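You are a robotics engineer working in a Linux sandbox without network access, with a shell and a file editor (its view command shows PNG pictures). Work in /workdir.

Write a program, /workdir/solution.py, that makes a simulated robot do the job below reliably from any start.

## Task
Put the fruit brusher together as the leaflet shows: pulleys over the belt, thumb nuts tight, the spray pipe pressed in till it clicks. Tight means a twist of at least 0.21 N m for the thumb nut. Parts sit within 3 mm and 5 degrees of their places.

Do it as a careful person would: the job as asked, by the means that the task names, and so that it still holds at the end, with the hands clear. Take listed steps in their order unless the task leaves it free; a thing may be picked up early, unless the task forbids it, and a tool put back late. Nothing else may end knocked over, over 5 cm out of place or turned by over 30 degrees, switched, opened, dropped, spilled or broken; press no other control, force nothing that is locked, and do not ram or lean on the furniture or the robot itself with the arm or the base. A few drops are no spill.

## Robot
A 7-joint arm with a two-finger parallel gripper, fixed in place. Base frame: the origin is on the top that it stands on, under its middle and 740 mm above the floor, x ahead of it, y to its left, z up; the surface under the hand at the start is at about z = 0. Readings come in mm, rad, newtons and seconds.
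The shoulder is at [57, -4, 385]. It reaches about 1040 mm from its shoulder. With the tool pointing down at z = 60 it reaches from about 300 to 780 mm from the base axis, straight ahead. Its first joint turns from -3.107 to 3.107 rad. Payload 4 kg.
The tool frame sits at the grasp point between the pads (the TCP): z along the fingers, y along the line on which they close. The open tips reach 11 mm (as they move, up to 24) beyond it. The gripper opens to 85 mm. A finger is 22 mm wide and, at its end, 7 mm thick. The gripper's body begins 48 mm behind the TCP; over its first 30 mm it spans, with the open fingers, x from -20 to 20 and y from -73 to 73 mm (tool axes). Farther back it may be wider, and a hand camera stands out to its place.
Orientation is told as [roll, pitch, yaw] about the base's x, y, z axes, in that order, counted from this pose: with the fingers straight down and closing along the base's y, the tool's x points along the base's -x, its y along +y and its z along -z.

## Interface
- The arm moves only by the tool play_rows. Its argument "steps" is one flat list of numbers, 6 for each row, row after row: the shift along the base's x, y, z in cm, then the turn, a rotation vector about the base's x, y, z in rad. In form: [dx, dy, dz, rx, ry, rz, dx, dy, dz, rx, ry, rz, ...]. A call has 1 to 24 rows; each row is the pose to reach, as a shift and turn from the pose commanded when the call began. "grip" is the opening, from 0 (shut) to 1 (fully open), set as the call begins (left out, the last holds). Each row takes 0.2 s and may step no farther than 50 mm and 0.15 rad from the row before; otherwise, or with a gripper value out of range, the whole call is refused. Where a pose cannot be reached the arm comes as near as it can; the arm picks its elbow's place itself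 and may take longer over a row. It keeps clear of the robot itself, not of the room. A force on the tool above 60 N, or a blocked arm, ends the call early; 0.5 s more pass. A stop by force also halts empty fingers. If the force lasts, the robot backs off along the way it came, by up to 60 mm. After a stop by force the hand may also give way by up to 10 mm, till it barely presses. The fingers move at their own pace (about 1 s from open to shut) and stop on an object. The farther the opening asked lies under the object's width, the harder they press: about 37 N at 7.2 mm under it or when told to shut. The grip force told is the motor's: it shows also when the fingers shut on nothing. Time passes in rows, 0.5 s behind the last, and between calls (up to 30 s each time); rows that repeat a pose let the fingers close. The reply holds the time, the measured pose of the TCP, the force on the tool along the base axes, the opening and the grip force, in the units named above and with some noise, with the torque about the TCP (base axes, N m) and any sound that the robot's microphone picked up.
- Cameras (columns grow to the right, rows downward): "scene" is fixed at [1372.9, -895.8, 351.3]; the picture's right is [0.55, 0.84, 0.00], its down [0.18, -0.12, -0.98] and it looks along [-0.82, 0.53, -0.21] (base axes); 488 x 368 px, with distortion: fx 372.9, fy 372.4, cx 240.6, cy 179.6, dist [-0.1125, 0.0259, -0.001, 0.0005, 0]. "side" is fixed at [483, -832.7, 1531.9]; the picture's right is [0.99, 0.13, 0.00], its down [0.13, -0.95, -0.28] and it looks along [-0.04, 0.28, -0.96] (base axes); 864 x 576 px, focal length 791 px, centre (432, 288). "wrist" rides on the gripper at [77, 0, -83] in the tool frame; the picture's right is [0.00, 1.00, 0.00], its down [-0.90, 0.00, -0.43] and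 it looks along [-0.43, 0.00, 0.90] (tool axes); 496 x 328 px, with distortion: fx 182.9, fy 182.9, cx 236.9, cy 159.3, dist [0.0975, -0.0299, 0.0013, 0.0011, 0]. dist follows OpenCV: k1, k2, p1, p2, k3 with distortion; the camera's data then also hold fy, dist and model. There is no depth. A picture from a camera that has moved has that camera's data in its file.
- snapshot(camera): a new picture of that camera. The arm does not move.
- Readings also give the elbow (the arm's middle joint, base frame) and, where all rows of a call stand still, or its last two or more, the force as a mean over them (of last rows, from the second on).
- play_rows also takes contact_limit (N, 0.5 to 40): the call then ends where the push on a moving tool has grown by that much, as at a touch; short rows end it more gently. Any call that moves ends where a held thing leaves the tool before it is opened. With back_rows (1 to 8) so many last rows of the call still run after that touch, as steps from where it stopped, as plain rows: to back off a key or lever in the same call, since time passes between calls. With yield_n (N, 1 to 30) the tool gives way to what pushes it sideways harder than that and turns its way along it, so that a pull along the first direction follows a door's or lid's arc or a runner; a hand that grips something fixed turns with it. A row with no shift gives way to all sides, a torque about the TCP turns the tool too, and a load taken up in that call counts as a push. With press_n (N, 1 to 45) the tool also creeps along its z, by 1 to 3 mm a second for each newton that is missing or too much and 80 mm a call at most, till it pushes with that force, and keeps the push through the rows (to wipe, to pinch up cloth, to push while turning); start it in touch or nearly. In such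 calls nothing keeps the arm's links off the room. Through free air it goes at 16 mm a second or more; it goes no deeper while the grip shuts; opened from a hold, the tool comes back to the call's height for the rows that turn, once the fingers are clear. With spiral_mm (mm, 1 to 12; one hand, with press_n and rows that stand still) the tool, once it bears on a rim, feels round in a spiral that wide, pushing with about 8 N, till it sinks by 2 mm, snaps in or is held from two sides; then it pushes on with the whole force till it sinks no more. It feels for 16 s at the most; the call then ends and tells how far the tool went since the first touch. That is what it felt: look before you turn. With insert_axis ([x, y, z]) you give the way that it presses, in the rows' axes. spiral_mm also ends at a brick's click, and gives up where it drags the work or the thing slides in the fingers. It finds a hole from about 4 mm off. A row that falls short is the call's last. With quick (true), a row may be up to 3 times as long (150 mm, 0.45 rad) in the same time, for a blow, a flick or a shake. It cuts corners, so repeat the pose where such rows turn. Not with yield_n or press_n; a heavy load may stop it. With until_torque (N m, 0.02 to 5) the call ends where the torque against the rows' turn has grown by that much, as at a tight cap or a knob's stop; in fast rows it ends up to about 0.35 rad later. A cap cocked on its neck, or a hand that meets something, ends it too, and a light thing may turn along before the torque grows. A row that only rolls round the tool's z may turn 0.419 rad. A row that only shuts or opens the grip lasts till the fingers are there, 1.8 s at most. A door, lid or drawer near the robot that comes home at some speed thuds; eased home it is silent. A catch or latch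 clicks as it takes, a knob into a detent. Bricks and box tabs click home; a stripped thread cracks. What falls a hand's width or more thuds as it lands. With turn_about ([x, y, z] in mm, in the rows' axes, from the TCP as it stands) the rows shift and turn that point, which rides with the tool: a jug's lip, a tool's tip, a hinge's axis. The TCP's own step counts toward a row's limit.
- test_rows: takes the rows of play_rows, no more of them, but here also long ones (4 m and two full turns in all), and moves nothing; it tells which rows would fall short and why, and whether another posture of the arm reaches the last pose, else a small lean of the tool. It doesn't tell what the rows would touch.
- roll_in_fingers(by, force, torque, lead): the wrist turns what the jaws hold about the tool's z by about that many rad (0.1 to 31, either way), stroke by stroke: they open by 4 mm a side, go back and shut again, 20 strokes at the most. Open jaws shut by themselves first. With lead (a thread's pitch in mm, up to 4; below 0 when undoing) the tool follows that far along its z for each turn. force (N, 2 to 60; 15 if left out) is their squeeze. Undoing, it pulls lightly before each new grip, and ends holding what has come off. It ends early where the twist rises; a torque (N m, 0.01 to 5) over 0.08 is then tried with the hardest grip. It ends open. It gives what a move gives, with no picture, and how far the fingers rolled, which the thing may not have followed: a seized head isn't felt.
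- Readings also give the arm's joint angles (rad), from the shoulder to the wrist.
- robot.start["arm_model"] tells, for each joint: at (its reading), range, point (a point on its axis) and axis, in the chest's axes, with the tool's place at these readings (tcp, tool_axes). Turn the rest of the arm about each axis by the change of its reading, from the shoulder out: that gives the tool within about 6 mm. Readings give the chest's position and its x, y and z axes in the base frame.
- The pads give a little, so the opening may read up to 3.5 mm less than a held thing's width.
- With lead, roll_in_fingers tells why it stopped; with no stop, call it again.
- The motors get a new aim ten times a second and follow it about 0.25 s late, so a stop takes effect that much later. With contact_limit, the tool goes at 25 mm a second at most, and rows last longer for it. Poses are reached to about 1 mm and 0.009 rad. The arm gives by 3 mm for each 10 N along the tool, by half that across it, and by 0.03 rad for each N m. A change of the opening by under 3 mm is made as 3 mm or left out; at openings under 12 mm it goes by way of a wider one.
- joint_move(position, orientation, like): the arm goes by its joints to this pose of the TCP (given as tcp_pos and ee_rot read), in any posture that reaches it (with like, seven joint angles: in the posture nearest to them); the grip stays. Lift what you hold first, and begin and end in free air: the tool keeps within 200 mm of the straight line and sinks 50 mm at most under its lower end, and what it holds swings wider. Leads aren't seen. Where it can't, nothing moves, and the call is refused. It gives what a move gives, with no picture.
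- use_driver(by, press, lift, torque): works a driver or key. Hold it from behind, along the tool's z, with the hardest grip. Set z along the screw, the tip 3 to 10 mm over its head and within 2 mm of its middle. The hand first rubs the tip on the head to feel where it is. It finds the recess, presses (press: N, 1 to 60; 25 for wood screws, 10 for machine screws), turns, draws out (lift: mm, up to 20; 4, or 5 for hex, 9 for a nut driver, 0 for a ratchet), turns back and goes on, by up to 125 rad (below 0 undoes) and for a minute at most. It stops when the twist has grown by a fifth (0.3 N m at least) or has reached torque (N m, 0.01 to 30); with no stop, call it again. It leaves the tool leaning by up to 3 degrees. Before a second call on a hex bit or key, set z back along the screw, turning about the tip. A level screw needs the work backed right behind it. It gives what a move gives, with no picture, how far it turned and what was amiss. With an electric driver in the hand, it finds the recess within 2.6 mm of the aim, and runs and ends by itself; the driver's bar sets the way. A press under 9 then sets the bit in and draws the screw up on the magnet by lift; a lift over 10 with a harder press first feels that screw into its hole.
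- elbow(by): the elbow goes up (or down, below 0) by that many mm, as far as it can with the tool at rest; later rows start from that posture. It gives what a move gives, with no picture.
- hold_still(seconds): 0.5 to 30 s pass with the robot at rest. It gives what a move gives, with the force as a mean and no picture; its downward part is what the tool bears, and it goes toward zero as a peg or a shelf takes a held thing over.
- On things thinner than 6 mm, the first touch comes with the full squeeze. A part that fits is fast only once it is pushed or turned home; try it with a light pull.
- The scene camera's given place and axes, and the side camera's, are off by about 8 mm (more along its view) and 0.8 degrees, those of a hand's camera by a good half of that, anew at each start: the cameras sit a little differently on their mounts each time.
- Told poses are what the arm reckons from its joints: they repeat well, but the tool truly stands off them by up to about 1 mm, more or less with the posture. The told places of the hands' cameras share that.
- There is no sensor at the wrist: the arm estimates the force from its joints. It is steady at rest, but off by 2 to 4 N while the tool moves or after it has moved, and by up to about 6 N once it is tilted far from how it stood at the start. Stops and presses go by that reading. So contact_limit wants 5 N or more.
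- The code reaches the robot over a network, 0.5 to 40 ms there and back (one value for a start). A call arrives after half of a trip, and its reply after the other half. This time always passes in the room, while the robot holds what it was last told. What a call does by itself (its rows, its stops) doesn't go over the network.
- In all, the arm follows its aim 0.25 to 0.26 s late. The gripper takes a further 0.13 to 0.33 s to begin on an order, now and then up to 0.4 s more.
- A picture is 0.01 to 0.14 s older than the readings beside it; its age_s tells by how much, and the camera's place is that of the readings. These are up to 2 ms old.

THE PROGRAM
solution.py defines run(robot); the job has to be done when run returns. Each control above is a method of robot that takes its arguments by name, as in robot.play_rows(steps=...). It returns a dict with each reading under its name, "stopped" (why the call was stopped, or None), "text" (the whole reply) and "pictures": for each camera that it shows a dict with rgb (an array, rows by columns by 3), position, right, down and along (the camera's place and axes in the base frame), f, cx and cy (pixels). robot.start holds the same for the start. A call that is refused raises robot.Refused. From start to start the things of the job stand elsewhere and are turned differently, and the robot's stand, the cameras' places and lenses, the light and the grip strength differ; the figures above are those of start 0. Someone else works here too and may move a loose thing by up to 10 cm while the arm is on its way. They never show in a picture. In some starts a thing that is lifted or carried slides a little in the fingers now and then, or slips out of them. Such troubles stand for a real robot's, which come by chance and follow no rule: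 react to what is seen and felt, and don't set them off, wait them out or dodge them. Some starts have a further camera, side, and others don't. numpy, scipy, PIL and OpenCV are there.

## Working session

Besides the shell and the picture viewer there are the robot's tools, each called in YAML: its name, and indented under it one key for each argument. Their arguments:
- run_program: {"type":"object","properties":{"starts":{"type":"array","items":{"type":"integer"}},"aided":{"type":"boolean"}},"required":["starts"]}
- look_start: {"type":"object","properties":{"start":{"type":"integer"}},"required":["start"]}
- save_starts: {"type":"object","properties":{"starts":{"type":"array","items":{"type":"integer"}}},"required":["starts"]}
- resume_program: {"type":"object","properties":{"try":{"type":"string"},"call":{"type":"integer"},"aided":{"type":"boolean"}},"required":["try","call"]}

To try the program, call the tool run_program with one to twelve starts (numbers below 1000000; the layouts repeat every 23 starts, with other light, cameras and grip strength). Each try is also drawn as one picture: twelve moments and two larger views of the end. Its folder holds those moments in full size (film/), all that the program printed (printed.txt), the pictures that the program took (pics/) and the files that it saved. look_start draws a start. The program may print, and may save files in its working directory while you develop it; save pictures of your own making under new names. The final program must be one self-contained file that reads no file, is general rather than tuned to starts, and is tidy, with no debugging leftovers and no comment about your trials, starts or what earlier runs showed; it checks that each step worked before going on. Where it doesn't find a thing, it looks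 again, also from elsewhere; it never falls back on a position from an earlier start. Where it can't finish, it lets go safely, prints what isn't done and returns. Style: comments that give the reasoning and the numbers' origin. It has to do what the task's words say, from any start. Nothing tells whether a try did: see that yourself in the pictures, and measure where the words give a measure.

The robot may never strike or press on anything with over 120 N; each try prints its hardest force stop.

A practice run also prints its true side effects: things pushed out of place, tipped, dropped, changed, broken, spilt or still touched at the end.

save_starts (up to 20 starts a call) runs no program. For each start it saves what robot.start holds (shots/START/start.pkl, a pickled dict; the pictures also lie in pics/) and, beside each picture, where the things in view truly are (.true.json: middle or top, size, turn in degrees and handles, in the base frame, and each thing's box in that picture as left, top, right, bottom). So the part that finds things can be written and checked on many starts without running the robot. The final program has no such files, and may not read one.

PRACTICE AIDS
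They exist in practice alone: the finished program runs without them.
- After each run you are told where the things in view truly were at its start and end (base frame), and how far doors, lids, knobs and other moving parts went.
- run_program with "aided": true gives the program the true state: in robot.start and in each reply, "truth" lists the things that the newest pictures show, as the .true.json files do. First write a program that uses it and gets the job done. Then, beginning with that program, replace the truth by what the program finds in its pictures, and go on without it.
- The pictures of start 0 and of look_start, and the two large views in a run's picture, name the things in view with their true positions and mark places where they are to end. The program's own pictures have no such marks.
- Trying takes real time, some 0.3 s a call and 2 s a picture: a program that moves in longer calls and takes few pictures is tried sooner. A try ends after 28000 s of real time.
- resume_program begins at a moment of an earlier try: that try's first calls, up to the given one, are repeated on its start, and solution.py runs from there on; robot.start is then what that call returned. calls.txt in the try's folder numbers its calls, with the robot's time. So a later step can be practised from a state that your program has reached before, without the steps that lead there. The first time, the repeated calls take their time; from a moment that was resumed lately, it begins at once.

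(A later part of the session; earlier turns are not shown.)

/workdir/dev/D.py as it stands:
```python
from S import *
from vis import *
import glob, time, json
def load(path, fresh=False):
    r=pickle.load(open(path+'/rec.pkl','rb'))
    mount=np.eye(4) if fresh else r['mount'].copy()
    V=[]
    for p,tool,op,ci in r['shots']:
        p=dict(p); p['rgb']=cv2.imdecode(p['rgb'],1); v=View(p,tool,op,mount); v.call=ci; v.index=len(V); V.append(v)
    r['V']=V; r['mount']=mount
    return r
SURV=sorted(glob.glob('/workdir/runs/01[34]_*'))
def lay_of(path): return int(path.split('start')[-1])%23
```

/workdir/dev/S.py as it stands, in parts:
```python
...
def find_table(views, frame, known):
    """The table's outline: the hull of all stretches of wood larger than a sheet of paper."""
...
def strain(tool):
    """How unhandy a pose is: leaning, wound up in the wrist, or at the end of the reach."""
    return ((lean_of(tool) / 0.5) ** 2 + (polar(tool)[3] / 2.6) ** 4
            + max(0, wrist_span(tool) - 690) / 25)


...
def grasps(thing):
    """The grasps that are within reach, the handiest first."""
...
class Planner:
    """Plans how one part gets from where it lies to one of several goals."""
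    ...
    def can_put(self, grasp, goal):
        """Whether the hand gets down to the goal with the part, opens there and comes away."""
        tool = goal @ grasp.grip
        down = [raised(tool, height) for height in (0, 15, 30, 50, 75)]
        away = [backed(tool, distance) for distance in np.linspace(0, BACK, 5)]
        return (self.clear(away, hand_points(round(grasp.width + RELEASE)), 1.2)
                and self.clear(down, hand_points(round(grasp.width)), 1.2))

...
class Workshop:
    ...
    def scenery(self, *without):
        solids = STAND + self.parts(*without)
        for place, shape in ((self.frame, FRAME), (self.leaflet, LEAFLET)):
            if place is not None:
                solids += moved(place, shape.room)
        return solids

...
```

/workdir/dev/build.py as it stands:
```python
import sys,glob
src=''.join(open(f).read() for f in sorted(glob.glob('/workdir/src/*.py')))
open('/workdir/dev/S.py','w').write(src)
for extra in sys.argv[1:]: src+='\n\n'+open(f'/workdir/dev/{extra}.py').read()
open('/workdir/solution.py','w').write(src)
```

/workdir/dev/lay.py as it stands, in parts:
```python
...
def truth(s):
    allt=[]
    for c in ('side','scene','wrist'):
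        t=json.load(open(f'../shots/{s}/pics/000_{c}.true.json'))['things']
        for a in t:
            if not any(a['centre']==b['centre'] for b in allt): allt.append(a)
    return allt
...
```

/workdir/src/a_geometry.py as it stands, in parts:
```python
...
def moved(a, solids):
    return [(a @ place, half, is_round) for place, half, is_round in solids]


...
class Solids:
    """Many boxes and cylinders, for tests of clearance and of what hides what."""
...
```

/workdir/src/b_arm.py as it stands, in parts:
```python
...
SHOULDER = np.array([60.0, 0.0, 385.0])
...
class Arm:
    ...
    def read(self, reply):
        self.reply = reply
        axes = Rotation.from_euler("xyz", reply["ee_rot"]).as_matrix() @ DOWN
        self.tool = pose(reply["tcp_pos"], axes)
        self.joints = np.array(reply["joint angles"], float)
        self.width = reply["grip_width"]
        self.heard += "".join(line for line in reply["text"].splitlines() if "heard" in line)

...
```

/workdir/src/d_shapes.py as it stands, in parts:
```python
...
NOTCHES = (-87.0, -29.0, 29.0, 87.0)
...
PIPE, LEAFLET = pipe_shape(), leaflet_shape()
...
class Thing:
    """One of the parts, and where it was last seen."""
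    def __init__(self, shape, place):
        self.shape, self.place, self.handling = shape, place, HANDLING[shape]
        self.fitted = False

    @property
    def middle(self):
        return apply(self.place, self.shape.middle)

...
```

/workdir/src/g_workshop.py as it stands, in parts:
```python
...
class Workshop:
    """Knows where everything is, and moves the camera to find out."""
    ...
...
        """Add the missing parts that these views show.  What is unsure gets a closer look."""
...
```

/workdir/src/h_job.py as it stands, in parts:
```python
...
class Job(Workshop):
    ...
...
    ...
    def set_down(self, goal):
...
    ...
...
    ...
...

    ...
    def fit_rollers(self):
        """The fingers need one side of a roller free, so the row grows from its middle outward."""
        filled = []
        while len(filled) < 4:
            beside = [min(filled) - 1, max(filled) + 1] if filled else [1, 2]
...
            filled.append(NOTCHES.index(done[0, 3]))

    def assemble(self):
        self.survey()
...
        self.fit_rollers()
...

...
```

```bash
        """What may hide a part of this shape.  A part's own holder overlaps it, so is left out."""
        return Solids(self.scenery(*without) + ([] if HANDLING[shape].holder else self.holders))

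    def loose(self, *shapes):
        return [thing for thing in self.things if thing.shape in shapes and not thing.fitted]

    def missing(self, shape):
        return COUNTS[shape] - sum(thing.shape is shape for thing in self.things)

    # Looking

    def look(self):
        picture = self.robot.snapshot(camera="wrist")["pictures"]["wrist"]
        return View(picture, self.arm.tool, self.arm.width, self.mount)

    def travel(self, tools):
        """Take the empty hand to the first of these poses that it can get to."""
        floor = 280 if self.leaflet is None else 110  # the leaflet is 265 high, the pipe 106
        obstacles, load = Solids(self.scenery() + self.holders + TABLE), Load(self.arm.width)
        for tool in tools:
            points = apply(tool, load.all)
            if obstacles.clearance(points) < ROOM or points[:, 2].min() < floor:
                continue
            way = route(self.arm.kinematics, self.arm.aim, self.arm.joints, tool, load, obstacles,
                        floor)
            if way:
                with contextlib.suppress(Setback):
                    self.arm.follow(way[0])
                    return True
        return False

    def look_at(self, target, distance, **wishes):
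        """A list with a view of the target; it is empty if the camera cannot get there."""
        return [self.look()] if self.travel(viewpoints(target, distance, **wishes)) else []

    def tour(self, distance, twist=0.0):
        return [view for x, y in SURVEY
                for view in self.look_at(apply(self.frame, (x, y, 0)), distance, twist=twist)]

    def rest(self):
        """Take the hand up clear of everything, and set the arm at ease there."""
        arm = self.arm
        bearing = polar(pose(self.frame[:3, 3], DOWN))[0]
        places = [from_polar([bearing, radius, 390, 0, 0, 0]) for radius in (480, 560, 400)]
        with contextlib.suppress(Setback):
            if not self.travel(places):
                arm.feel(straight(arm.aim, raised(backed(arm.aim, 50), 50), 5), 15)
                if not self.travel(places):
                    return
            arm.ease_posture()

    def survey(self):
        """Find the frame, the leaflet, the table and the parts, and read the leaflet."""
        arm, views = self.arm, []
        arm.go(raised(arm.aim, max(0, 390 - arm.aim[2, 3])))
        if arm.joints[1] < 0 or abs(arm.joints[2]) > 1.3:
            with contextlib.suppress(Setback):
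                arm.ease_posture()
        for distance, bearing in itertools.product((470, 400), (0, -45, 45, -90, 90)):
            views += self.look_at(SHOULDER * X + 480 * rot(Z * bearing * DEG) @ X, distance)
            self.frame = find_frame(views[-3:])
            if self.frame is not None:
                break
        else:
            raise GiveUp("the frame was not found")
        for x, y in itertools.product((0, -150, 150), (130, 0)):
            views += self.look_at(apply(self.frame, (x, y, 0)), 450)
            self.leaflet = find_leaflet(views[-3:], self.frame)
            if self.leaflet is not None:
                break
        else:
            raise GiveUp("the leaflet was not found")
        # Views from well apart in turn and lean tell the mount's errors from the frame's.
        middle = apply(self.frame, (0, 0, 40))
        for twist, outward, sideways in ((0, 35, 0), (130, 0, 15), (0, -10, 0), (-130, 0, -15)):
            views += self.look_at(middle, 250, twist=twist * DEG, outward=outward * DEG,
                                  sideways=sideways * DEG)
        self.frame = calibrate(best_views(views, middle, 7), FRAME, self.frame)
        views += self.tour(320)
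        fixed = Solids(STAND + moved(self.frame, FRAME.solids))
        self.leaflet, _ = fit(views, LEAFLET, self.leaflet, LEANING, fixed, (4, 3, 2))
        self.table = find_table(views, self.frame, Solids(self.scenery()))
        self.order = read_leaflet(views, self.leaflet, fixed)
        for distance, twist in itertools.product((300, 230, 380), (0, 90)):
            if self.order is None:
                closer = self.look_at(apply(self.leaflet, on_leaflet(156, 60)), distance,
                                      twist=twist * DEG)
                self.order = read_leaflet(closer, self.leaflet, fixed)
        if self.order is None:
            raise GiveUp("the order of the rollers could not be read")
        self.take_stock(views)
        # A part that isn't known is also an obstacle that isn't known.
        for shape in filter(self.missing, COUNTS):
            self.take_stock(views + self.tour(260, 90 * DEG))
            break

    def take_stock(self, views, area=TABLE_AREA):
        """Add the missing parts that these views show.  What is unsure gets a closer look."""
        for shape in filter(self.missing, COUNTS):
            for place, share in find_parts(views, shape, self.frame, self.table, area,
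                                           self.background(shape), self.missing(shape)):
                thing = Thing(shape, place)
                if not self.missing(shape) or self.background(shape).clearance(thing.core) < 0:
                    continue
                self.things.append(thing)
                closer = [] if share > SURE and place[2, 2] > 0.9 else self.look_at(thing.middle, 240)
                if closer and not self.relocate(thing, closer + best_views(views, thing.middle, 1), 20):
                    self.things.remove(thing)
                else:
                    self.mind_holder(thing)

    def mind_holder(self, thing):
        """A stored part tells where its holder is."""
        if thing.stored and thing.shape is PIPE:
            self.stand = thing.place
        elif thing.stored:
            self.racked = [place for place in self.racked if apart(place, thing.place)[0] > 60]
            self.racked.append(thing.place)

    def relocate(self, thing, views, span):
        """Bring a loose part's pose up to date, if the views show it near where it was."""
        shape = thing.shape
        along = thing.place[:3, :3] @ shape.rests[0][0, :3]
        spot = on_ground(self.frame, upright(*thing.middle, math.atan2(along[1], along[0])))
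        place, share = locate(views, shape, spot, span, self.background(shape, thing), shape.rests)
        note("relocate", thing, place, share, views)
        if share < LIKELY:
            return False
        thing.place = min((place @ twin for twin in thing.handling.twins),
                          key=lambda twin: apart(twin, thing.place)[1])
        self.mind_holder(thing)
        return True

    def hunt(self, shape, near=None):
        """Look for a missing part: round the place where it was lost, then all over the table."""
        wanted = self.missing(shape)
        if not wanted:
            return
        views = []
        if near is not None:
            x, y, _ = apply(inverse(self.frame), near)
            for distance, twist, outward in ((300, 0, 5), (260, 100, 20), (260, -100, -10)):
                views += self.look_at(near * [1, 1, 0], distance, twist=twist * DEG,
                                      outward=outward * DEG)
                self.arm.grip(OPEN)  # open fingers hide the least
                if len(views) > 1:
                    self.take_stock(views, ((x - 250, x + 250), (y - 250, y + 250)))
                if self.missing(shape) < wanted:
                    return
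        for distance, twist in ((320, 0), (260, 90)):
            views = self.look_at(self.frame[:3, 3], distance, twist=twist * DEG)
            self.arm.grip(OPEN)
            self.take_stock(views + self.tour(distance, twist * DEG))
            if self.missing(shape) < wanted:
                return


def note(*args):
    pass
E
rm src/g_job.py; cat > src/h_job.py <<'E'


# ------------------------------------------------------------------------------ the job

PITCH = 1.25   # of the studs' M8 thread
TIGHT = 0.4    # 0.21 is asked for; the wrist's estimate of a twist is only good to about 0.15
SEATS = {
    BLOCK: [shift(x, y, NOTCH_FLOOR) for y in (WALL_Y, -WALL_Y) for x in NOTCHES],
    BAR: [shift(0, y, WALL_TOP) for y in (WALL_Y, -WALL_Y)],
    NUT: [shift(0, y, WALL_TOP + 16) for y in (WALL_Y, -WALL_Y)],
    PIPE: [shift(SOCKET_X, 0, SOCKET_TOP + 74)],
}
AXLES = [shift(x, 0, NOTCH_FLOOR + 20) for x in NOTCHES]  # the rollers' seats, pulleys at +y


class Job(Workshop):
    """Fits the parts, one after the other."""

    def __init__(self, robot):
        super().__init__(robot)
        self.held = None   # the grasp, while a part is in the fingers
        self.lost = []     # shapes and last places of parts that have to be looked for
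        self.misses = []   # tool poses at which a grip has failed
        self.detour = []   # the places that the pipe's stand has been slid away from
        self.doubts = []   # what was done, but could not be confirmed

    def planner(self, thing):
        return Planner(self.arm.kinematics, thing, self.scenery(thing), self.holders)

    def lose(self, thing):
        self.things.remove(thing)
        self.lost.append((thing.shape, thing.middle))
        self.held = None

    # Choosing

    def untried(self, thing):
        return [grasp for grasp in grasps(thing) if all(
            np.any(np.array(apart(grasp.tool, miss)) > (8, 10 * DEG)) for miss in self.misses)]

    def plan_fit(self, thing, seats, steepest):
        """A grasp, the path to it, the goal, and the one of these (shape, seat) pairs it is for."""
        handling = thing.handling
        own = [seat for shape, seat in seats if shape is thing.shape]
        goals = [(0, raised(self.frame @ seat @ twin, handling.drop))
                 for seat in own for twin in handling.twins]
        fitting = [grasp for grasp in self.untried(thing) if grasp.fitting and grasp.slant < steepest]
        plan = self.planner(thing).plan(self.arm.aim, self.arm.joints, fitting, lambda _: goals,
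                                        handling.entry - handling.drop + PEEK)
        return plan and (*plan, min(own, key=lambda seat: apart(self.frame @ seat, plan[2])[0]))

    def plan_fetch(self, thing, candidates):
        """The same for a move to a better place on the table, which has no seat."""
        plan = self.planner(thing).plan(self.arm.aim, self.arm.joints, candidates,
                                        self.table_goals, PEEK)
        return plan and (*plan, None)

    def choose(self, seats):
        """The next move, or None.  The nearest parts go first, which clears the way to the rest.

        A part that cannot be taken the way it has to go in is first set down in a better place.
        """
        loose = self.loose(*(shape for shape, _ in seats))
        loose.sort(key=lambda thing: np.linalg.norm(thing.middle[:2] - SHOULDER[:2]))
        plans = itertools.chain(
            (self.plan_fit(thing, seats, thing.handling.steepest) for thing in loose),
            (self.plan_fetch(thing, self.untried(thing)) for thing in loose
             if thing.shape is not PIPE),
            (self.plan_fit(thing, seats, math.pi) for thing in loose))
        return next(filter(None, plans), None)

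    def table_goals(self, grasp, stay=False):
        """(cost, pose) pairs for setting the part down on free table within easy reach."""
        thing, shape = grasp.thing, grasp.thing.shape
        others = Solids(self.scenery(thing) + self.holders)
        here = polar(pose(thing.middle, DOWN))
        # A quarter turn about the jaws' axis rights a part that has fallen over.
        tips = (0, 90, -90) if shape in (BLOCK, NUT) else (0,)
        closing = grasp.tool[:3, 1]
        goals = []
        for x, y in itertools.product(range(-450, 451, 30), range(-240, 181, 30)):
            spot = apply(self.frame, (x, y, 0))
            bearing, radius = polar(pose(spot, DOWN))[:2]
            # An upright hand reaches the table from 240 to 730 out.
            if (not 330 < radius < 710 or inset(self.table, [spot]) < 45
                    or others.clearance(np.array([spot + 3 * Z, spot + 60 * Z]), 60) < 40):
                continue
            distance = np.linalg.norm((spot - thing.middle)[:2])
            for tip, swivel in itertools.product(tips, range(-90, 91, 30)):
                axes = (rot(Z * (bearing - here[0] + swivel * DEG)) @ rot(closing * tip * DEG)
                        @ thing.place[:3, :3])
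                gain = axes[2, 2] - thing.place[2, 2]
                if gain < -0.1 or (gain < 0.5 and (tip or (distance < 50 and not stay))):
                    continue
                goal = pose(spot, axes) @ pose(-shape.middle)
                goal = raised(goal, -apply(goal, shape.points)[:, 2].min())
                room = others.clearance(apply(goal, shape.points[::3]), 45)
                if room > 22 and inset(self.table, apply(goal, shape.points[[0, -1]])) > 15:
                    cost = distance / 400 + (45 - room) / 12 + max(0, radius - 660) / 40 - 6 * gain
                    goals.append((cost, goal))
        return goals

    # Taking and setting down

    def take(self, grasp, path):
        """Go to the part, look at it again from close by, and grip it."""
        arm, thing = self.arm, grasp.thing
        arm.grip(grasp.opening)
        arm.follow(path)
        planned = thing.place
        if not self.relocate(thing, [self.look()], 10):
            self.lose(thing)
            raise Setback(f"a {thing.shape.name} is not where it was")
        if np.any(np.array(apart(planned, thing.place)) > (5, 6 * DEG)):
            raise Setback(f"a {thing.shape.name} lies otherwise than planned")
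        arm.go(backed(grasp.tool, BACK - 15))
        touched = arm.feel(straight(arm.aim, grasp.tool, 5), 12)
        if not touched:
            arm.grip(0)
        # The pads give by up to 3.5; a part gripped askew may stay on its corners.
        if touched or not -3.6 < arm.width - grasp.width < (3.5 if grasp.square else 16):
            self.misses.append(grasp.tool)
            self.lose(thing)
            arm.grip(grasp.opening)
            arm.go(backed(grasp.tool, BACK), 20)
            raise Setback(f"the fingers missed a {thing.shape.name}")
        self.held = grasp

    def lift(self):
        way = [self.arm.aim] + self.held.lift
        if self.arm.feel([tool for a, b in zip(way, way[1:]) for tool in straight(a, b, 5)], 20):
            raise Setback(f"a {self.held.thing.shape.name} is caught")

    def carry(self, goal, height):
        grasp = self.held
        path = self.planner(grasp.thing).carry(grasp, self.arm.aim, self.arm.joints, goal, height)
        if path is None:
            raise NoWay(f"there is no way to carry a {grasp.thing.shape.name}")
        self.arm.follow(path)
        if self.arm.width < grasp.width - 5:
            raise Dropped(f"a {grasp.thing.shape.name} has slipped out")

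    def let_go(self):
        """Take the load off the fingers, open them a little, and back off along them."""
        arm, grasp = self.arm, self.held
        arm.aim = arm.aim if apart(arm.aim, arm.tool)[0] < 1 else arm.tool
        grasp.thing.place = arm.tool @ inverse(grasp.grip)
        self.held = None
        arm.grip(max(arm.width, grasp.width) + RELEASE)
        arm.follow([backed(arm.aim, distance) for distance in (8, 16, 25, 40, BACK)])

    def set_down(self, goal):
        """Lower the held part till the table bears it, let go, and see how it lies."""
        arm, grasp = self.arm, self.held
        self.carry(goal, PEEK)
        self.follow_slip(self.look())
        # Where the hand has room for that, it makes up for a slip.
        put = goal @ grasp.grip
        if self.planner(grasp.thing).can_put(grasp, goal):
            arm.go(raised(put, PEEK), 10)
        arm.feel(straight(arm.aim, raised(arm.aim, -PEEK - 1.5), 2.5), 7)
        self.let_go()
        grasp.thing.place = goal
        if not self.relocate(grasp.thing, [self.look()], 14):
            self.lose(grasp.thing)

    # Making room

    def make_room(self, shapes):
        """Slide the pipe's stand aside, if that is what keeps the hand from a part."""
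        for pipe, thing in itertools.product(self.loose(PIPE), self.loose(*shapes)):
            if thing is pipe or not pipe.stored:
                continue
            home, self.stand = pipe.place, None
            others = Solids(self.scenery(pipe) + self.holders)
            unhindered = Planner(self.arm.kinematics, thing, self.scenery(thing, pipe), self.holders)
            wanted = list(itertools.islice(filter(unhindered.can_take, self.untried(thing)), 12))
            hands = [np.concatenate([apply(tool, hand_points(grasp.opening)) for tool in
                                     (grasp.tool, grasp.lift[-1], backed(grasp.tool, BACK + 30))])
                     for grasp in wanted]
            self.stand = home
            for place in stand_places(home, others, self.table) if wanted else []:
                there = Solids(moved(place, PIPE.room + PIPE_STAND))
                freed = [grasp for grasp, hand in zip(wanted, hands) if there.clearance(hand) > 15]
                pipe.place = self.stand = place
                helps = freed and self.plan_fetch(thing, freed)
                pipe.place = self.stand = home
                plan = helps and self.planner(pipe).plan_slide(self.arm.aim, self.arm.joints, place)
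                if plan:
                    self.detour.append(home)
                    self.slide(*plan, place)
                    return True
        return False

    def slide(self, grasp, path, goal):
        """Slide the stand by the pipe that is in it.  That takes 3 N, so 10 N are a touch."""
        pipe = grasp.thing
        note("slide", pipe.place, goal)
        self.take(grasp, path)
        goal = min((goal @ twin for twin in pipe.handling.twins),
                   key=lambda twin: apart(twin, pipe.place)[1])
        try:
            self.arm.feel([raised(place @ grasp.grip, 1)
                           for place in straight(pipe.place, goal, 5, 0.04)], 10)
        finally:
            self.let_go()
        if not self.relocate(pipe, [self.look()], 10):
            self.lose(pipe)

    def slide_back(self):
        """Take the stand back by one leg of its detour.  True once it is home."""
        if not self.detour:
            return True
        for pipe in self.loose(PIPE):
            goal = min((self.detour[-1] @ twin for twin in pipe.handling.twins),
                       key=lambda twin: apart(twin, pipe.place)[1])
            if np.all(np.array(apart(pipe.place, goal)) < (8, 5 * DEG)):
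                self.detour.pop()
                return not self.detour
            plan = self.planner(pipe).plan_slide(self.arm.aim, self.arm.joints, goal)
            if plan is None:
                self.rest()
                raise NoWay("there is no way to slide the pipe's stand back")
            self.slide(*plan, goal)
        return False

    # Putting in

    def follow_slip(self, view):
        """The held part's pose in this view.  If it has slid in the fingers, the grasp follows."""
        grasp = self.held
        shape, tool = grasp.thing.shape, view.tool
        pads = tool @ shift(0, 0, finger_tip(grasp.width) - 8)
        expected = tool @ inverse(grasp.grip)
        # Flat pads fix the part but for a slide along them and a turn about the jaws' axis.
        roll = 0.03 if shape is PIPE else 0.003
        seen, share = fit([view], shape, expected, (0.8, 0.8, 0.6, roll, 0.01, 0.004), about=pads)
        turned = [pads @ turn(Y, angle * DEG) @ inverse(pads) @ expected
                  for angle in range(-24, 25, 2)]
        slid = search([view], shape, turned, 9, plane=(tool[:3, 0], tool[:3, 2]))
        slid, better = fit([view], shape, slid, (3, 0.8, 3, 4 * roll, 0.05, 0.004), about=pads)
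        # A brush's rings can pass for its end, so the case for a slip has to be a clear one.
        slipped = better > share + 0.1 and (better > 0.85 or share < 0.58)
        note("held", grasp, expected, seen, share, slid, better, view, slipped)
        if slipped:
            grasp.grip = inverse(slid) @ tool
        return slid if slipped else seen

    def frame_in(self, view, thing, place):
        """The frame's pose as this view has it, best near a part that is at this place."""
        others = Solids(self.parts(thing) + moved(place, thing.shape.room))
        frame, share = fit([view], FRAME, self.frame, (1.5, 1.5, 1.5, 0.004, 0.004, 0.005), others,
                           about=pose(place[:3, 3], self.frame[:3, :3]))
        note("frame", frame, share, view, others, self.frame)
        return frame if share > LIKELY else self.frame

    def measure(self, goal):
        """The tool's pose that brings the held part to the goal, from one picture of both.

        What errs in the camera's pose errs alike for the part and the frame, and drops out.
        """
        view = self.look()
        seen = self.follow_slip(view)
        frame = self.frame_in(view, self.held.thing, seen)
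        return frame @ inverse(self.frame) @ goal @ inverse(seen) @ view.tool

    def insert(self, goal):
        """Lower the held part to its goal; where it catches, feel round, then measure anew."""
        arm, thing = self.arm, self.held.thing
        entry = thing.handling.entry - thing.handling.drop
        self.carry(goal, entry + PEEK)
        for attempt in range(3):
            put = self.measure(goal)
            if np.any(np.array(apart(put, raised(arm.aim, -entry - PEEK))) > (4, 3 * DEG)):
                # After a slip the hand needs another pose, and another look from there.
                if not self.planner(thing).can_put(self.held, goal):
                    raise Setback(f"a {thing.shape.name} has slid too far in the fingers")
                arm.go(raised(put, entry + PEEK), 10)
                put = self.measure(goal)
            arm.go(raised(put, entry + 5), 10)
            # Short rows where it may catch; the last 1.5 mm make sure that it is down.
            heights = np.r_[np.arange(entry + 3, entry - 4, -2), np.arange(entry - 7, 2, -4), 1, -1.5]
            arm.feel([raised(put, height) for height in heights], 12)
            note("insert", thing, attempt, arm.tool[:3, 3] - put[:3, 3], arm.reply)
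            # The pipe's catches hold it up by a few mm till it is pressed.
            down = put[2, 3] + (7 if thing.shape is PIPE else 3)
            if arm.tool[2, 3] > down:
                arm.press(12, spiral_mm=3.5)
                note("spiral", thing, attempt, arm.tool[:3, 3] - put[:3, 3], arm.reply)
            if arm.tool[2, 3] < down:
                return put
            arm.go(raised(arm.aim, put[2, 3] + entry + PEEK - arm.aim[2, 3]), 10)
        raise Setback(f"a {thing.shape.name} does not go in")

    def sits(self, thing, seat, view):
        """Whether the view shows the part within the task's 3 mm and 5 degrees of its seat."""
        shape, others = thing.shape, Solids(self.scenery(thing))
        seat = self.frame_in(view, thing, self.frame @ seat) @ seat
        if shape is NUT:  # it may have come to rest at any turn
            turned = [seat @ turn(Z, angle * DEG) for angle in range(0, 45, 3)]
            seat = pose(seat[:3, 3], search([view], shape, turned, 2, others)[:3, :3])
        place, share = fit([view], shape, seat, (1, 1, 2, 0.02, 0.02, 0.02), others)
        note("inspect", thing, seat, place, share, view, others)
        return share > LIKELY and np.all(np.array(apart(place, seat)) < (3, 5 * DEG))

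    def confirm(self, thing, seat):
        """Look at a part that was let go in its seat, from other sides too if need be."""
        thing.place = self.frame @ seat
        views = itertools.chain([self.look()], (
            view for twist in (0, 90, -90)
            for view in self.look_at(thing.middle, 200, twist=twist * DEG, outward=25 * DEG)))
        return any(self.sits(thing, seat, view) for view in views)

    def screw(self, put):
        """Turn the held nut down its stud.  True if it came to a stop at the torque asked for."""
        arm, grasp = self.arm, self.held
        self.held = None
        # The wrist has to turn about the stud's own axis, whatever the grip was like.
        nut = put @ inverse(grasp.grip)
        upright_hand = pose(apply(nut, (0, 0, 9 + finger_tip(grasp.width))),
                            rot(Z * yaw_of(arm.aim[:3, :3] @ DOWN)) @ DOWN)
        if np.any(np.array(apart(upright_hand, put)) > (1.5, 1.5 * DEG)):
            arm.aim = arm.tool
            arm.grip(grasp.width + 2 * RELEASE)
            arm.go(upright_hand, 5)
        # Six turns take it down; twice that is allowed for a thread that is slow to take.
        tight = any(arm.roll(25, lead=PITCH, torque=TIGHT) for _ in range(3))
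        note("screw", arm.tool, arm.reply)
        note("twist", self, grasp)
        arm.grip(grasp.width + 2 * RELEASE)
        arm.go(backed(arm.aim, BACK), 15)
        return tight

    def click(self):
        """Press the held pipe in, harder and harder.  True if it was heard to click."""
        arm = self.arm
        # At about 30 N the pipe would slide in the fingers.
        for force in (15, 21, 27):
            if "snap" not in arm.heard:
                arm.press(force)
                note("press", force, arm.tool[:3, 3], arm.reply["wrist_force"])
        self.let_go()
        return "snap" in arm.heard

    def fit_one(self, seats):
        """Make one move toward filling one of these (shape, seat) pairs.  Gives it once filled."""
        shapes = {shape for shape, _ in seats}
        plan = self.choose(seats)
        if plan is None:
            self.rest()
            plan = self.choose(seats)
        if plan is None:
            if self.make_room(shapes):
                return None
            self.misses = []
            self.things = [thing for thing in self.things if thing not in self.loose(*shapes)]
            self.lost += [(shape, None) for shape in shapes]
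            raise NoWay(f"no {seats[0][0].name} can be found and reached")
        grasp, path, goal, seat = plan
        thing = grasp.thing
        note("plan", grasp, goal, seat, self.arm)
        self.take(grasp, path)
        self.lift()
        if seat is None:
            self.set_down(goal)
            return None
        self.arm.heard = ""
        put = self.insert(goal)
        if thing.shape is NUT:
            doubt = None if self.screw(put) else "a thumb nut did not come tight"
        elif thing.shape is PIPE:
            doubt = None if self.click() else "the spray pipe was not heard to click"
        else:
            doubt = self.let_go()
        if not self.confirm(thing, seat):
            # If it turns up elsewhere it is fitted again; if not, it can only be in the seat.
            self.things.remove(thing)
            self.hunt(thing.shape, thing.middle)
            if not self.missing(thing.shape):
                raise Setback(f"a {thing.shape.name} has come out again")
            self.things.append(thing)
            doubt = f"a {thing.shape.name} was not seen to sit right"
        if doubt:
            self.doubts.append(doubt)
        thing.fitted = True
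        return [seat]

    # Going on after a setback

    def persist(self, step):
        """Call the step till it gives a result, with a new look after each setback."""
        setbacks, dead_ends, trouble = 0, 0, "it takes too many moves"
        for _ in range(25):
            try:
                while self.lost:
                    self.hunt(*self.lost.pop())
                # The arm's own choice of elbow drifts, and winds the third joint up.
                if abs(self.arm.joints[2]) > 1.0:
                    self.rest()
                result = step()
                if result:
                    return result
            except Setback as setback:
                note("setback", setback, self.arm)
                setbacks, dead_ends = setbacks + 1, dead_ends + isinstance(setback, NoWay)
                trouble = str(setback)
                self.recover(setback)
                if setbacks == 12 or dead_ends == 4:
                    break
                if setbacks % 4 == 0:  # something may be there that isn't known
                    self.things = [thing for thing in self.things if thing.fitted]
                    self.lost = [(shape, None) for shape in COUNTS]
        raise GiveUp(trouble)

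    def recover(self, setback):
        """Count a fallen part as lost, or put a held one down, the pipe back into its stand."""
        arm, grasp = self.arm, self.held
        if grasp is None:
            return
        thing = grasp.thing
        goals = None
        for _ in range(10):
            thing.place = arm.tool @ inverse(grasp.grip)
            if isinstance(setback, Dropped) or arm.width < grasp.width - 5:
                self.lose(thing)
                return
            if goals is None and thing.shape is not PIPE:
                goals = self.planner(thing).best_goals(grasp, self.table_goals(grasp, stay=True), 10)
            try:
                if thing.shape is PIPE and self.stand is not None:
                    self.insert(min((self.stand @ twin for twin in thing.handling.twins),
                                    key=lambda twin: apart(twin, thing.place)[1]))
                    self.let_go()
                elif goals:
                    self.set_down(goals.pop(0)[1])
            except Setback as again:
                setback = again
            if self.held is None:
                return
        raise GiveUp(f"a {thing.shape.name} could not be put down")

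    # The leaflet's steps

    def fill(self, seats):
        """Fill one of these (shape, seat) pairs; gives the seat."""
        return self.persist(lambda: self.fit_one(seats))[0]

    def fit_all(self, shape):
        seats = SEATS[shape]
        while seats:
            done = self.fill([(shape, seat) for seat in seats])
            seats = [seat for seat in seats if seat is not done]
        self.persist(self.slide_back)

    def fit_rollers(self):
        """The fingers need one side of a roller free, so the row grows from its middle outward."""
        filled = []
        while len(filled) < 4:
            beside = [min(filled) - 1, max(filled) + 1] if filled else [1, 2]
            done = self.fill([(self.order[k], AXLES[k]) for k in beside if 0 <= k < 4])
            filled.append(NOTCHES.index(done[0, 3]))

    def assemble(self):
        self.survey()
        self.fit_all(BLOCK)
        self.fit_rollers()
        for shape in (BAR, NUT, PIPE):
            self.fit_all(shape)

    def leave(self):
        """Let go of what is held only where something bears it, tidy up, and clear the hand."""
        arm = self.arm
        if self.held is not None:
            with contextlib.suppress(Setback):
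                arm.feel(straight(arm.aim, raised(arm.aim, -arm.aim[2, 3]), 5), 8)
            with contextlib.suppress(Setback):
                self.let_go()
        with contextlib.suppress(GiveUp):
            self.persist(self.slide_back)
        if self.frame is not None:
            self.rest()

    def report(self):
        left = [f"{shape.name} ({count - done} of {count})" for shape, count in COUNTS.items()
                for done in [sum(thing.shape is shape and thing.fitted for thing in self.things)]
                if done < count]
        lines = ["Not fitted: " + ", ".join(left)] * bool(left)
        lines += ["Not done: the pipe's stand is not back in its place"] * bool(self.detour)
        lines += ["Unsure: " + doubt for doubt in self.doubts]
        return "\n".join(lines) or "The fruit brusher is put together."


def run(robot):
    job = Job(robot)
    try:
        job.assemble()
    except (GiveUp, Setback, robot.Refused) as trouble:
        print(f"Stopped: {trouble}")
    job.leave()
    print(job.report())
E
python - <<'E'
def sub(p, a, b):
    s=open(p).read(); assert a in s, (p,a); open(p,'w').write(s.replace(a,b))
p='/workdir/src/e_finding.py'
sub(p,'''LEVEL = (5, 5, 0.3, 1e-4, 1e-4, 0.2)  # freedom of a thing that stands on the table
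''','''LEVEL = (5, 5, 0.3, 1e-4, 1e-4, 0.2)    # freedom of a thing that stands on the table
LEANING = (9, 9, 0.5, 0.01, 1e-3, 0.1)  # and of the leaflet, whose lean may differ a little
''')
sub(p,'(9, 9, 0.5, 0.01, 1e-3, 0.1), known, (5','LEANING, known, (5')
p='/workdir/dev/rec.py'
sub(p,'''g, exp, seen, share, slid, better, view = a''','''g, exp, seen, share, slid, better, view, slipped = a''')
sub(p,"'SLID' if better > share + .1 else ''","'SLID' if slipped else ''")
sub(p,"if l.startswith('heard')","if 'heard' in l")
sub(p,'''    w = _play(self, path, **o)
''','''    try: w = _play(self, path, **o)
    except Dropped as e: log('   DROP', self.tool[:3, 3], self.width, o, str(e)[:150]); raise
''')
sub(p,'''extra(a[3]) if kind == 'spiral' else \'\'''','''[l for l in extra(a[3]) if 'went' in l] if kind == 'spiral' else \'\'''')
sub(p,'''log('  screw', a[0][:3, 3], a[1]['stopped'], extra(a[1]))''','''log('  screw', a[0][:3, 3], a[1]['stopped'], [l for l in extra(a[1]) if 'rolled' in l])
    elif kind == 'slide':
        log('SLIDE', a[0][:3, 3], rel(a[0], a[1]))
    elif kind == 'twist':
        if 'TWIST' in globals():
            arm = a[0].arm; arm.grip(0); t0 = arm.tool; T = lambda: round(arm.reply['ft_torque'][2], 2); out = [T()]; base = arm.aim
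            for k in range(1, 9):
                arm.play([base @ turn(Z, 0.015 * k)] * 3); out.append(T())
                if abs(out[-1] - out[0]) > 0.3: break
            log('  twist', out, rel(t0, arm.tool)); arm.play([base])''')
sub(p,"log('survey', self.frame[:3, 3], self.mount[:3, 3],","log('survey', self.frame[:3, 3], self.mount[:3, 3], cv2.minAreaRect(self.table)[1],")
sub(p,"leaflet=job.leaflet,","leaflet=job.leaflet, table=job.table,")
open('/workdir/dev/r_job.py','w').write('''TWIST = 1
_run, _jinit, JOBS = run, Job.__init__, []
def _j(self, robot): JOBS.append(self); _jinit(self, robot)
Job.__init__ = _j
def run(robot):
    try: _run(robot); log('END', JOBS[0].report())
    finally: dump(JOBS[0])
''')
p='/workdir/dev/mock.py'
sub(p,"    def inspect(s,*a): return (0,0)","    def confirm(s,t,seat): t.place=s.frame@seat; return True\n    def follow_slip(s,v): pass")
sub(p,"def relocate(s,*a): return True","def relocate(s,t,*a): s.mind_holder(t); return True")
sub(p,"s.holders+=moved(p,t.handling.holder)","s.mind_holder(t)")
sub(p,"""        c=[apply(s.frame, (x, y, 0)) for x in (-149, 124) for y in (-102, 121)]+[t.middle for t in s.things]
        s.bench=""","""        c=[apply(s.frame, (x, y, 0)) for x in (-627, 610) for y in (-262, 455)]
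        s.table=""")
sub(p,"def roll_in_fingers(s,**o): s.t+=200; return s.reply()","def roll_in_fingers(s,**o): s.t+=200; return s.reply('twist')")
sub(p,"text='twist'","text='heard: snap'")
sub(p,"    if kind=='setback'","    if kind=='slide': d=inverse(a[0])@a[1]; print('SLIDE',d[:2,3].round(),round(yaw_of(d)/DEG),end=' ')\n    if kind=='setback'")
sub(p,"print(f'| sim","print(j.report()[:30],f'| sim")
E
cd dev; python build.py; (timeout 550 python mock.py 0 5 > m0.txt 2>&1 &  timeout 550 python mock.py 5 10 > m1.txt 2>&1; wait); cat m0.txt m1.txt
```

```text
L 12: be318/0>0 be349/0>0 be436/0>0 be437/0>0 be446/0>0 be595/0>0 BE160/39>39k be335/0>0 BE263/26>26k be352/0>0 sp660/0>0 br728/10>35 sp796/20>30 br863/33>33 cl509/0>0 cl668/0>0 th717/0>0 TH771/13>13 th658/0>0 sp367/0>0 The fruit brusher is put toget | sim 830 cpu 14 ease 1 [1.75 1.45 0.83 2.29 0.64 1.78 2.76]
L 14: be579/0>0 be600/26>26 be641/0>0 be646/0>0 be731/13>13 be736/13>13 BE642/0>0 be556/0>0 SLIDE [ 0. 60.] 60 BE937/50>50 be644/0>0 SLIDE [-52. -30.] -60 br270/10>0 sp279/0>30 br308/0>35 sp349/15>33 cl668/0>0 CL866/39>39 cl651/0>0 th493/0>0 th514/0>0 sp817/25>25 The fruit brusher is put toget | sim 868 cpu 16 ease 4 [2.1  1.62 1.38 2.44 1.08 1.75 2.99]
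L 0: be508/0>0 be577/0>0 be619/0>0 be668/0>0 be714/0>0 be780/13>13 BE817/26>26k be657/0>0 SLIDE [30.  0.] 20 BE891/39>39 be658/0>0 SLIDE [-28.  10.] -20 br296/0>0 sp308/0>30 br339/0>35 sp379/15>33 cl658/0>0 CL828/26>26k cl657/0>0 th490/0>0 th595/0>0 sp772/20>20 The fruit brusher is put toget | sim 870 cpu 23 ease 3 [2.07 1.52 1.23 2.37 2.99 1.72 2.99]
L 1: be608/0>0 be671/0>0 be685/0>0 be717/13>13 be727/13>13 be736/13>13 be769/13>13 BE613/13>13 be623/0>0 sp305/0>0 br314/0>35 br315/0>35 sp340/18>33 cl608/0>0 CL828/39>39 cl660/0>0 th502/0>0 th701/0>0 sp870/40>40 The fruit brusher is put toget | sim 825 cpu 29 ease 1 [1.13 1.59 1.13 2.4  2.99 1.74 2.91]
L 2: be367/0>0 be548/0>0 be561/0>0 be607/0>0 be609/0>0 be628/0>0 BE771/13>13 be652/0>0 SLIDE [30. 90.] 0 BE892/39>39 be654/0>0 SLIDE [-30. -90.] 0 sp318/0>0 br327/0>30 br332/15>42 sp352/0>35 cl584/0>0 cl726/0>0 th480/0>0 TH174/26>26 th506/0>0 sp787/20>20 The fruit brusher is put toget | sim 864 cpu 13 ease 2 [1.17 1.51 0.78 2.38 0.66 1.84 2.31]
L 9: be223/13>13 be328/0>0 be334/0>0 be339/0>0 be374/0>0 be445/0>0 be561/13>13 BE261/13>13 be336/0>0 sp621/0>0 br696/10>35 sp770/20>30 br845/30>30 cl504/0>0 cl678/0>0 th381/0>0 th695/0>0 sp415/0>0 The fruit brusher is put toget | sim 797 cpu 9 ease 1 [1.74 1.42 0.65 2.42 2.09 1.59 2.06]
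L 15: be646/0>0 be678/0>0 be713/13>13 be725/13>13 be730/13>13 BE782/13>13 be659/0>0 BE937/50>50k be680/0>0 SLIDE [  0. -90.] -40 BE956/58>58k be486/0>0 SLIDE [-58.  69.] 40 sp295/0>0 br302/0>35 br309/0>35 SP327/0>0 SP684/0>0 SP694/0>0 SP684/0>0 SP694/0>0 SP684/0>0 SP694/0>0 SP684/0>0 SP694/0>0 SP684/0>0 SP694/0>0 SP684/0>0 SP694/0>0 SP684/0>0 SP694/0>0 SP684/0>0 SP694/0>0 SP684/0>0 SP694/0>0 SP684/0>0 SP694/0>0 SP684/0>0 SP694/0>0 SP684/0>0 SP694/0>0 GIVEUP it takes too many moves [('clamp bar', array([662.,  14.,   8.])), ('thumb nut', array([ 533., -205.,   15.])), ('thumb nut', array([ 567., -145.,   16.]))]
Not fitted: sponge roller (1 o | sim 760 cpu 69 ease 3 [1.13 1.8  1.27 2.37 0.74 1.77 2.6 ]
L 18: be406/0>0 be508/0>0 be557/0>0 be621/0>0 be713/13>13 be747/13>13 be767/13>13 BE942/50>50 be655/0>0 sp269/10>0 br280/0>35 br284/15>42 sp311/0>30 cl570/0>0 cl675/0>0 th460/0>0 th585/0>0 sp785/20>20 The fruit brusher is put toget | sim 786 cpu 7 ease 2 [1.28 1.68 1.1  2.44 2.22 1.86 2.57]
L 20: be580/0>0 be594/0>0 be628/0>0 be634/0>0 be639/0>0 be686/0>0 be715/13>13 BE885/39>39k be643/0>0 sp210/15>15 sp243/10>35 br290/0>30 br215/15>33 cl560/0>0 cl768/13>13 th402/0>0 th469/0>0 sp771/20>20 The fruit brusher is put toget | sim 795 cpu 27 ease 1 [1.27 1.52 0.81 2.42 1.25 1.96 2.67]
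L 21: be542/0>0 be590/0>0 be658/0>0 be658/13>13 be670/0>0 BE827/39>39 be660/0>0 BE885/39>39 be652/0>0 SLIDE [-30.   0.] 0 BE895/39>39k be652/0>0 SLIDE [30.  0.] 0 sp269/15>15 br278/0>35 br275/10>35 sp309/18>33 cl624/0>0 CL815/26>26 cl673/0>0 th573/0>0 th632/0>0 sp776/20>20 The fruit brusher is put toget | sim 872 cpu 25 ease 2 [1.46 1.61 1.06 2.42 1.28 1.74 2.2 ]
```

```bash
cd /workdir; cat > dev/ed.py <<'E'
def sub(p, a, b):
    p='/workdir/'+p; s=open(p).read(); assert s.count(a)==1, (p,s.count(a),a); open(p,'w').write(s.replace(a,b))
def between(p, a, b, new):
    p='/workdir/'+p; s=open(p).read(); i=s.index(a); j=len(s) if b is None else s.index(b,i); open(p,'w').write(s[:i]+new+s[j:])
E
cd dev; python - <<'E'
from ed import *
p='src/h_job.py'
between(p,'    def fit_rollers(','    def assemble(','''    def fit_rollers(self):
        """The fingers need one side of a roller free, so the row grows outward from its first.

        That is the one which leaves the handiest poses for all four.
        """
        @functools.lru_cache(maxsize=None)
        def cost(k, beside):
            thing = Thing(self.order[k], self.frame @ AXLES[k])
            neighbour = moved(self.frame @ AXLES[beside], thing.shape.room) * (beside != k)
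            planner = Planner(self.arm.kinematics, thing, self.scenery() + neighbour, self.holders)
            return next((grasp.cost for grasp in grasps(thing)
                         if planner.can_put(grasp, thing.place)), 100)

        filled, free = [], [min(range(4), key=lambda first: sum(
            cost(k, k + (first > k) - (first < k)) for k in range(4)))]
        while free:
            done = self.fill([(self.order[k], AXLES[k]) for k in free])
            filled.append(NOTCHES.index(done[0, 3]))
            free = [k for k in (min(filled) - 1, max(filled) + 1) if 0 <= k < 4]
        self.persist(self.slide_back)

''')
sub(p,'''             if thing.shape is not PIPE),''','''             if thing.shape is not PIPE and thing.moves < 4),''')
sub(p,'''        if seat is None:
            self.set_down(goal)
''','''        if seat is None:
            thing.moves += 1
            self.set_down(goal)
''')
sub('src/d_shapes.py','''        self.fitted = False
''','''        self.fitted = False
        self.moves = 0  # how often it has been set down on the table
''')
E
python build.py; (timeout 550 python mock.py 0 5 > m0.txt 2>&1 &  timeout 550 python mock.py 5 10 > m1.txt 2>&1; wait); cat m0.txt m1.txt | sed -E 's/(be|th|cl)[0-9]+\/[0-9]+>[0-9]+ //g'
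```

```text
L 12: BE160/39>39k BE263/26>26k br728/10>0 ! no brush roller can be found and reached ! no brush roller can be found and reached ! no brush roller can be found and reached ! no brush roller can be found and reached GIVEUP no brush roller can be found and reached [('clamp bar', array([207., 487.,   8.])), ('thumb nut', array([676., 470.,  15.])), ('thumb nut', array([592., 480.,  15.]))]
Not fitted: brush roller (1 of | sim 254 cpu 11 ease 5 [1.74 1.29 0.83 2.29 0.64 1.49 2.76]
L 14: BE642/0>0 SLIDE [ 0. 60.] 60 BE937/50>50 SLIDE [-52. -30.] -60 sp279/0>0 sp353/0>35 br270/10>35 br308/0>35 CL866/39>39 sp817/25>25 The fruit brusher is put toget | sim 866 cpu 17 ease 3 [2.1  1.62 1.38 2.44 0.74 1.57 2.99]
L 0: BE817/26>26k SLIDE [30.  0.] 20 BE891/39>39 SLIDE [-28.  10.] -20 sp308/0>0 sp382/0>35 br296/0>35 br339/0>35 CL829/26>26 sp780/20>20 The fruit brusher is put toget | sim 856 cpu 13 ease 2 [1.84 1.54 0.88 2.37 1.93 1.38 2.42]
L 1: BE613/13>13 sp305/0>0 sp342/0>35 br314/0>35 br315/0>35 CL807/26>26 sp870/33>33 The fruit brusher is put toget | sim 815 cpu 12 ease 2 [1.47 1.45 1.15 2.34 2.79 1.63 2.8 ]
L 2: BE771/13>13 SLIDE [30. 90.] 0 BE892/39>39 SLIDE [-30. -90.] 0 br327/0>0 br328/0>35 sp318/0>35 sp352/0>35 TH174/26>26 sp787/20>20 The fruit brusher is put toget | sim 866 cpu 14 ease 2 [1.11 1.51 0.76 2.37 0.7  1.85 2.31]
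L 9: BE261/13>13 br696/10>0 ! no brush roller can be found and reached ! no brush roller can be found and reached ! no brush roller can be found and reached ! no brush roller can be found and reached GIVEUP no brush roller can be found and reached [('clamp bar', array([489., 525.,   8.])), ('thumb nut', array([586., 453.,  15.])), ('thumb nut', array([426., 105.,  15.]))]
Not fitted: brush roller (1 of | sim 234 cpu 8 ease 5 [1.65 1.2  0.6  2.42 0.95 1.38 2.06]
L 15: BE782/13>13 BE937/50>50k SLIDE [  0. -90.] -40 BE956/58>58k SLIDE [-58.  69.] 40 sp295/0>0 sp327/0>35 br302/0>35 br309/0>35 CL799/26>26 sp880/33>33 The fruit brusher is put toget | sim 884 cpu 17 ease 4 [1.13 1.8  1.27 2.37 1.16 1.77 2.6 ]
L 18: BE942/50>50 br280/0>0 br281/0>35 sp269/10>35 sp311/0>30 sp785/20>20 The fruit brusher is put toget | sim 788 cpu 8 ease 2 [2.01 1.68 1.08 2.44 1.33 1.81 2.57]
L 20: BE885/39>39k br214/15>15 br290/0>35 sp211/15>33 sp243/10>35 sp771/20>20 The fruit brusher is put toget | sim 794 cpu 9 ease 1 [1.27 1.52 0.62 2.42 1.04 1.96 2.67]
L 21: BE827/39>39 BE885/39>39 SLIDE [-30.   0.] 0 BE895/39>39k SLIDE [30.  0.] 0 sp269/15>15 sp311/0>35 br278/0>35 br275/10>35 CL815/26>26 sp776/20>20 The fruit brusher is put toget | sim 872 cpu 26 ease 2 [1.37 1.61 0.86 2.42 0.9  1.42 2.2 ]
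```

```bash
cd /workdir/dev; python - <<'E'
from ed import *
p='src/h_job.py'
between(p,'    def fit_rollers(','    def assemble(','''    def next_axle(self, filled):
        """The cost of the handiest order for the rest of the rollers, and its first seat.

        The fingers need one side of a roller free, so the row grows outward from its first.
        In the rack, too, a neighbour can be in the way, so each order is planned through.
        """
        options = []
        for k in (min(filled) - 1, max(filled) + 1) if filled else range(4):
            if not 0 <= k < 4:
                continue
            plans = (self.plan_fit(thing, [(thing.shape, AXLES[k])], math.pi)
                     for thing in self.loose(self.order[k]))
            plan = next(filter(None, plans), None)
            if plan is None:
                options.append((100 * (4 - len(filled)), k))
                continue
            grasp, _, goal, _ = plan
            thing, home = grasp.thing, grasp.thing.place
            thing.place, thing.fitted = goal, True
            rest, _ = self.next_axle(filled + [k])
            thing.place, thing.fitted = home, False
            options.append((grasp.cost + strain(goal @ grasp.grip) + rest, k))
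        return min(options, default=(0, None))

    def fit_rollers(self):
        filled = []
        while len(filled) < 4:
            _, k = self.next_axle(filled)
            self.fill([(self.order[k], AXLES[k])])
            filled.append(k)
        self.persist(self.slide_back)

''')
sub(p,'''        loose.sort(key=lambda thing: np.linalg.norm(thing.middle[:2] - SHOULDER[:2]))
''','')
sub('src/g_workshop.py','''        return [thing for thing in self.things if thing.shape in shapes and not thing.fitted]
''','''        """The parts of these shapes that are still to be fitted, the nearest first."""
        loose = [thing for thing in self.things if thing.shape in shapes and not thing.fitted]
        return sorted(loose, key=lambda thing: np.linalg.norm(thing.middle[:2] - SHOULDER[:2]))
''')
E
python build.py; (timeout 550 python mock.py 0 5 > m0.txt 2>&1 &  timeout 550 python mock.py 5 10 > m1.txt 2>&1; wait); cat m0.txt m1.txt | sed -E 's/(be|th|cl|BE|CL|TH)[0-9]+\/[0-9]+>[0-9]+k? //g' | cut -c1-170
cat > t4.py <<'E'
from D import *
import lay,sys
C=pickle.load(open('calib.pkl','rb'))
for path in sys.argv[1:]:
    path=glob.glob('/workdir/runs/'+path)[0]
    r=load(path); V=r['V'][:16]
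    if path in C: r['mount'][:],F,L=C[path]
    else: F,L=r['frame'],r['leaflet']
    T=lay.truth(lay_of(path))
    w=Workshop.__new__(Workshop); w.frame=F; w.leaflet=L; w.things=[]; w.racked=[]; w.stand=None; w.look_at=lambda *a,**k: print('?',end='') or []
    t=time.time(); w.table=find_table(V,F,Solids(w.scenery())); w.take_stock(V)
    print(path[-8:],np.round(cv2.minAreaRect(w.table)[1]),len(w.things),[(t.shape.name,t.middle.round(),t.place[2,2]) for t in w.things if t.shape is not PIPE and (t.place[2,2]<.9 or min(np.hypot(*(t.middle-a['centre'])[:2]) for a in T)>12)],round(time.time()-t))
E
python t4.py 015_start12 013_start14 014_start130 014_start133 015_start1
```

```text
L 12: br728/10>0 sp660/0>35 sp796/20>30 br863/33>33 sp367/0>0 The fruit brusher is put toget | sim 831 cpu 27 ease 1 [1.74 1.46 0.83 2.29 0.64 1.61 2.76]
L 14: SLIDE [ 0. 60.] 60 SLIDE [-52. -30.] -60 sp279/0>0 sp353/0>35 br270/10>35 br308/0>35 sp817/25>25 The fruit brusher is put toget | sim 866 cpu 38 ease 3 [2.1  1.62 1
L 0: SLIDE [30.  0.] 20 SLIDE [-28.  10.] -20 sp308/0>0 sp382/0>35 br296/0>35 br339/0>35 sp780/20>20 The fruit brusher is put toget | sim 856 cpu 28 ease 2 [1.84 1.54 0.8
L 1: sp305/0>0 sp342/0>35 br314/0>35 br315/0>35 sp870/33>33 The fruit brusher is put toget | sim 815 cpu 29 ease 2 [1.47 1.45 1.15 2.34 2.79 1.63 2.8 ]
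L 2: SLIDE [30. 90.] 0 SLIDE [-30. -90.] 0 br327/0>0 br328/0>35 sp318/0>35 sp352/0>35 sp787/20>20 The fruit brusher is put toget | sim 866 cpu 30 ease 2 [1.11 1.51 0.76 2
L 9: sp621/0>0 br696/10>35 sp770/20>30 br845/30>30 sp415/0>0 The fruit brusher is put toget | sim 797 cpu 28 ease 1 [1.74 1.42 0.65 2.42 2.09 1.59 2.06]
L 15: SLIDE [  0. -90.] -40 SLIDE [-58.  69.] 40 sp295/0>0 sp327/0>35 br302/0>35 br309/0>35 sp880/33>33 The fruit brusher is put toget | sim 884 cpu 33 ease 4 [1.13 1.8  
L 18: br280/0>0 br281/0>35 sp269/10>35 sp311/0>30 sp785/20>20 The fruit brusher is put toget | sim 788 cpu 21 ease 2 [2.01 1.68 1.08 2.44 1.33 1.81 2.57]
L 20: br214/15>15 br290/0>35 sp211/15>33 sp243/10>35 sp771/20>20 The fruit brusher is put toget | sim 794 cpu 61 ease 1 [1.27 1.52 0.62 2.42 1.04 1.96 2.67]
L 21: SLIDE [-30.   0.] 0 SLIDE [30.  0.] 0 sp269/15>15 sp311/0>35 br278/0>35 br275/10>35 sp776/20>20 The fruit brusher is put toget | sim 872 cpu 98 ease 2 [1.37 1.61 0.
?????_start12 [ 718. 1242.] 17 [] 11
_start14 [1407.  712.] 17 [] 9
start130 [1407.  712.] 17 [] 10
?start133 [1407.  715.] 17 [] 10
5_start1 [1409.  716.] 17 [] 10
```

```bash
cd /workdir/dev; python build.py rec r_job
```

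```text
(no output)
```

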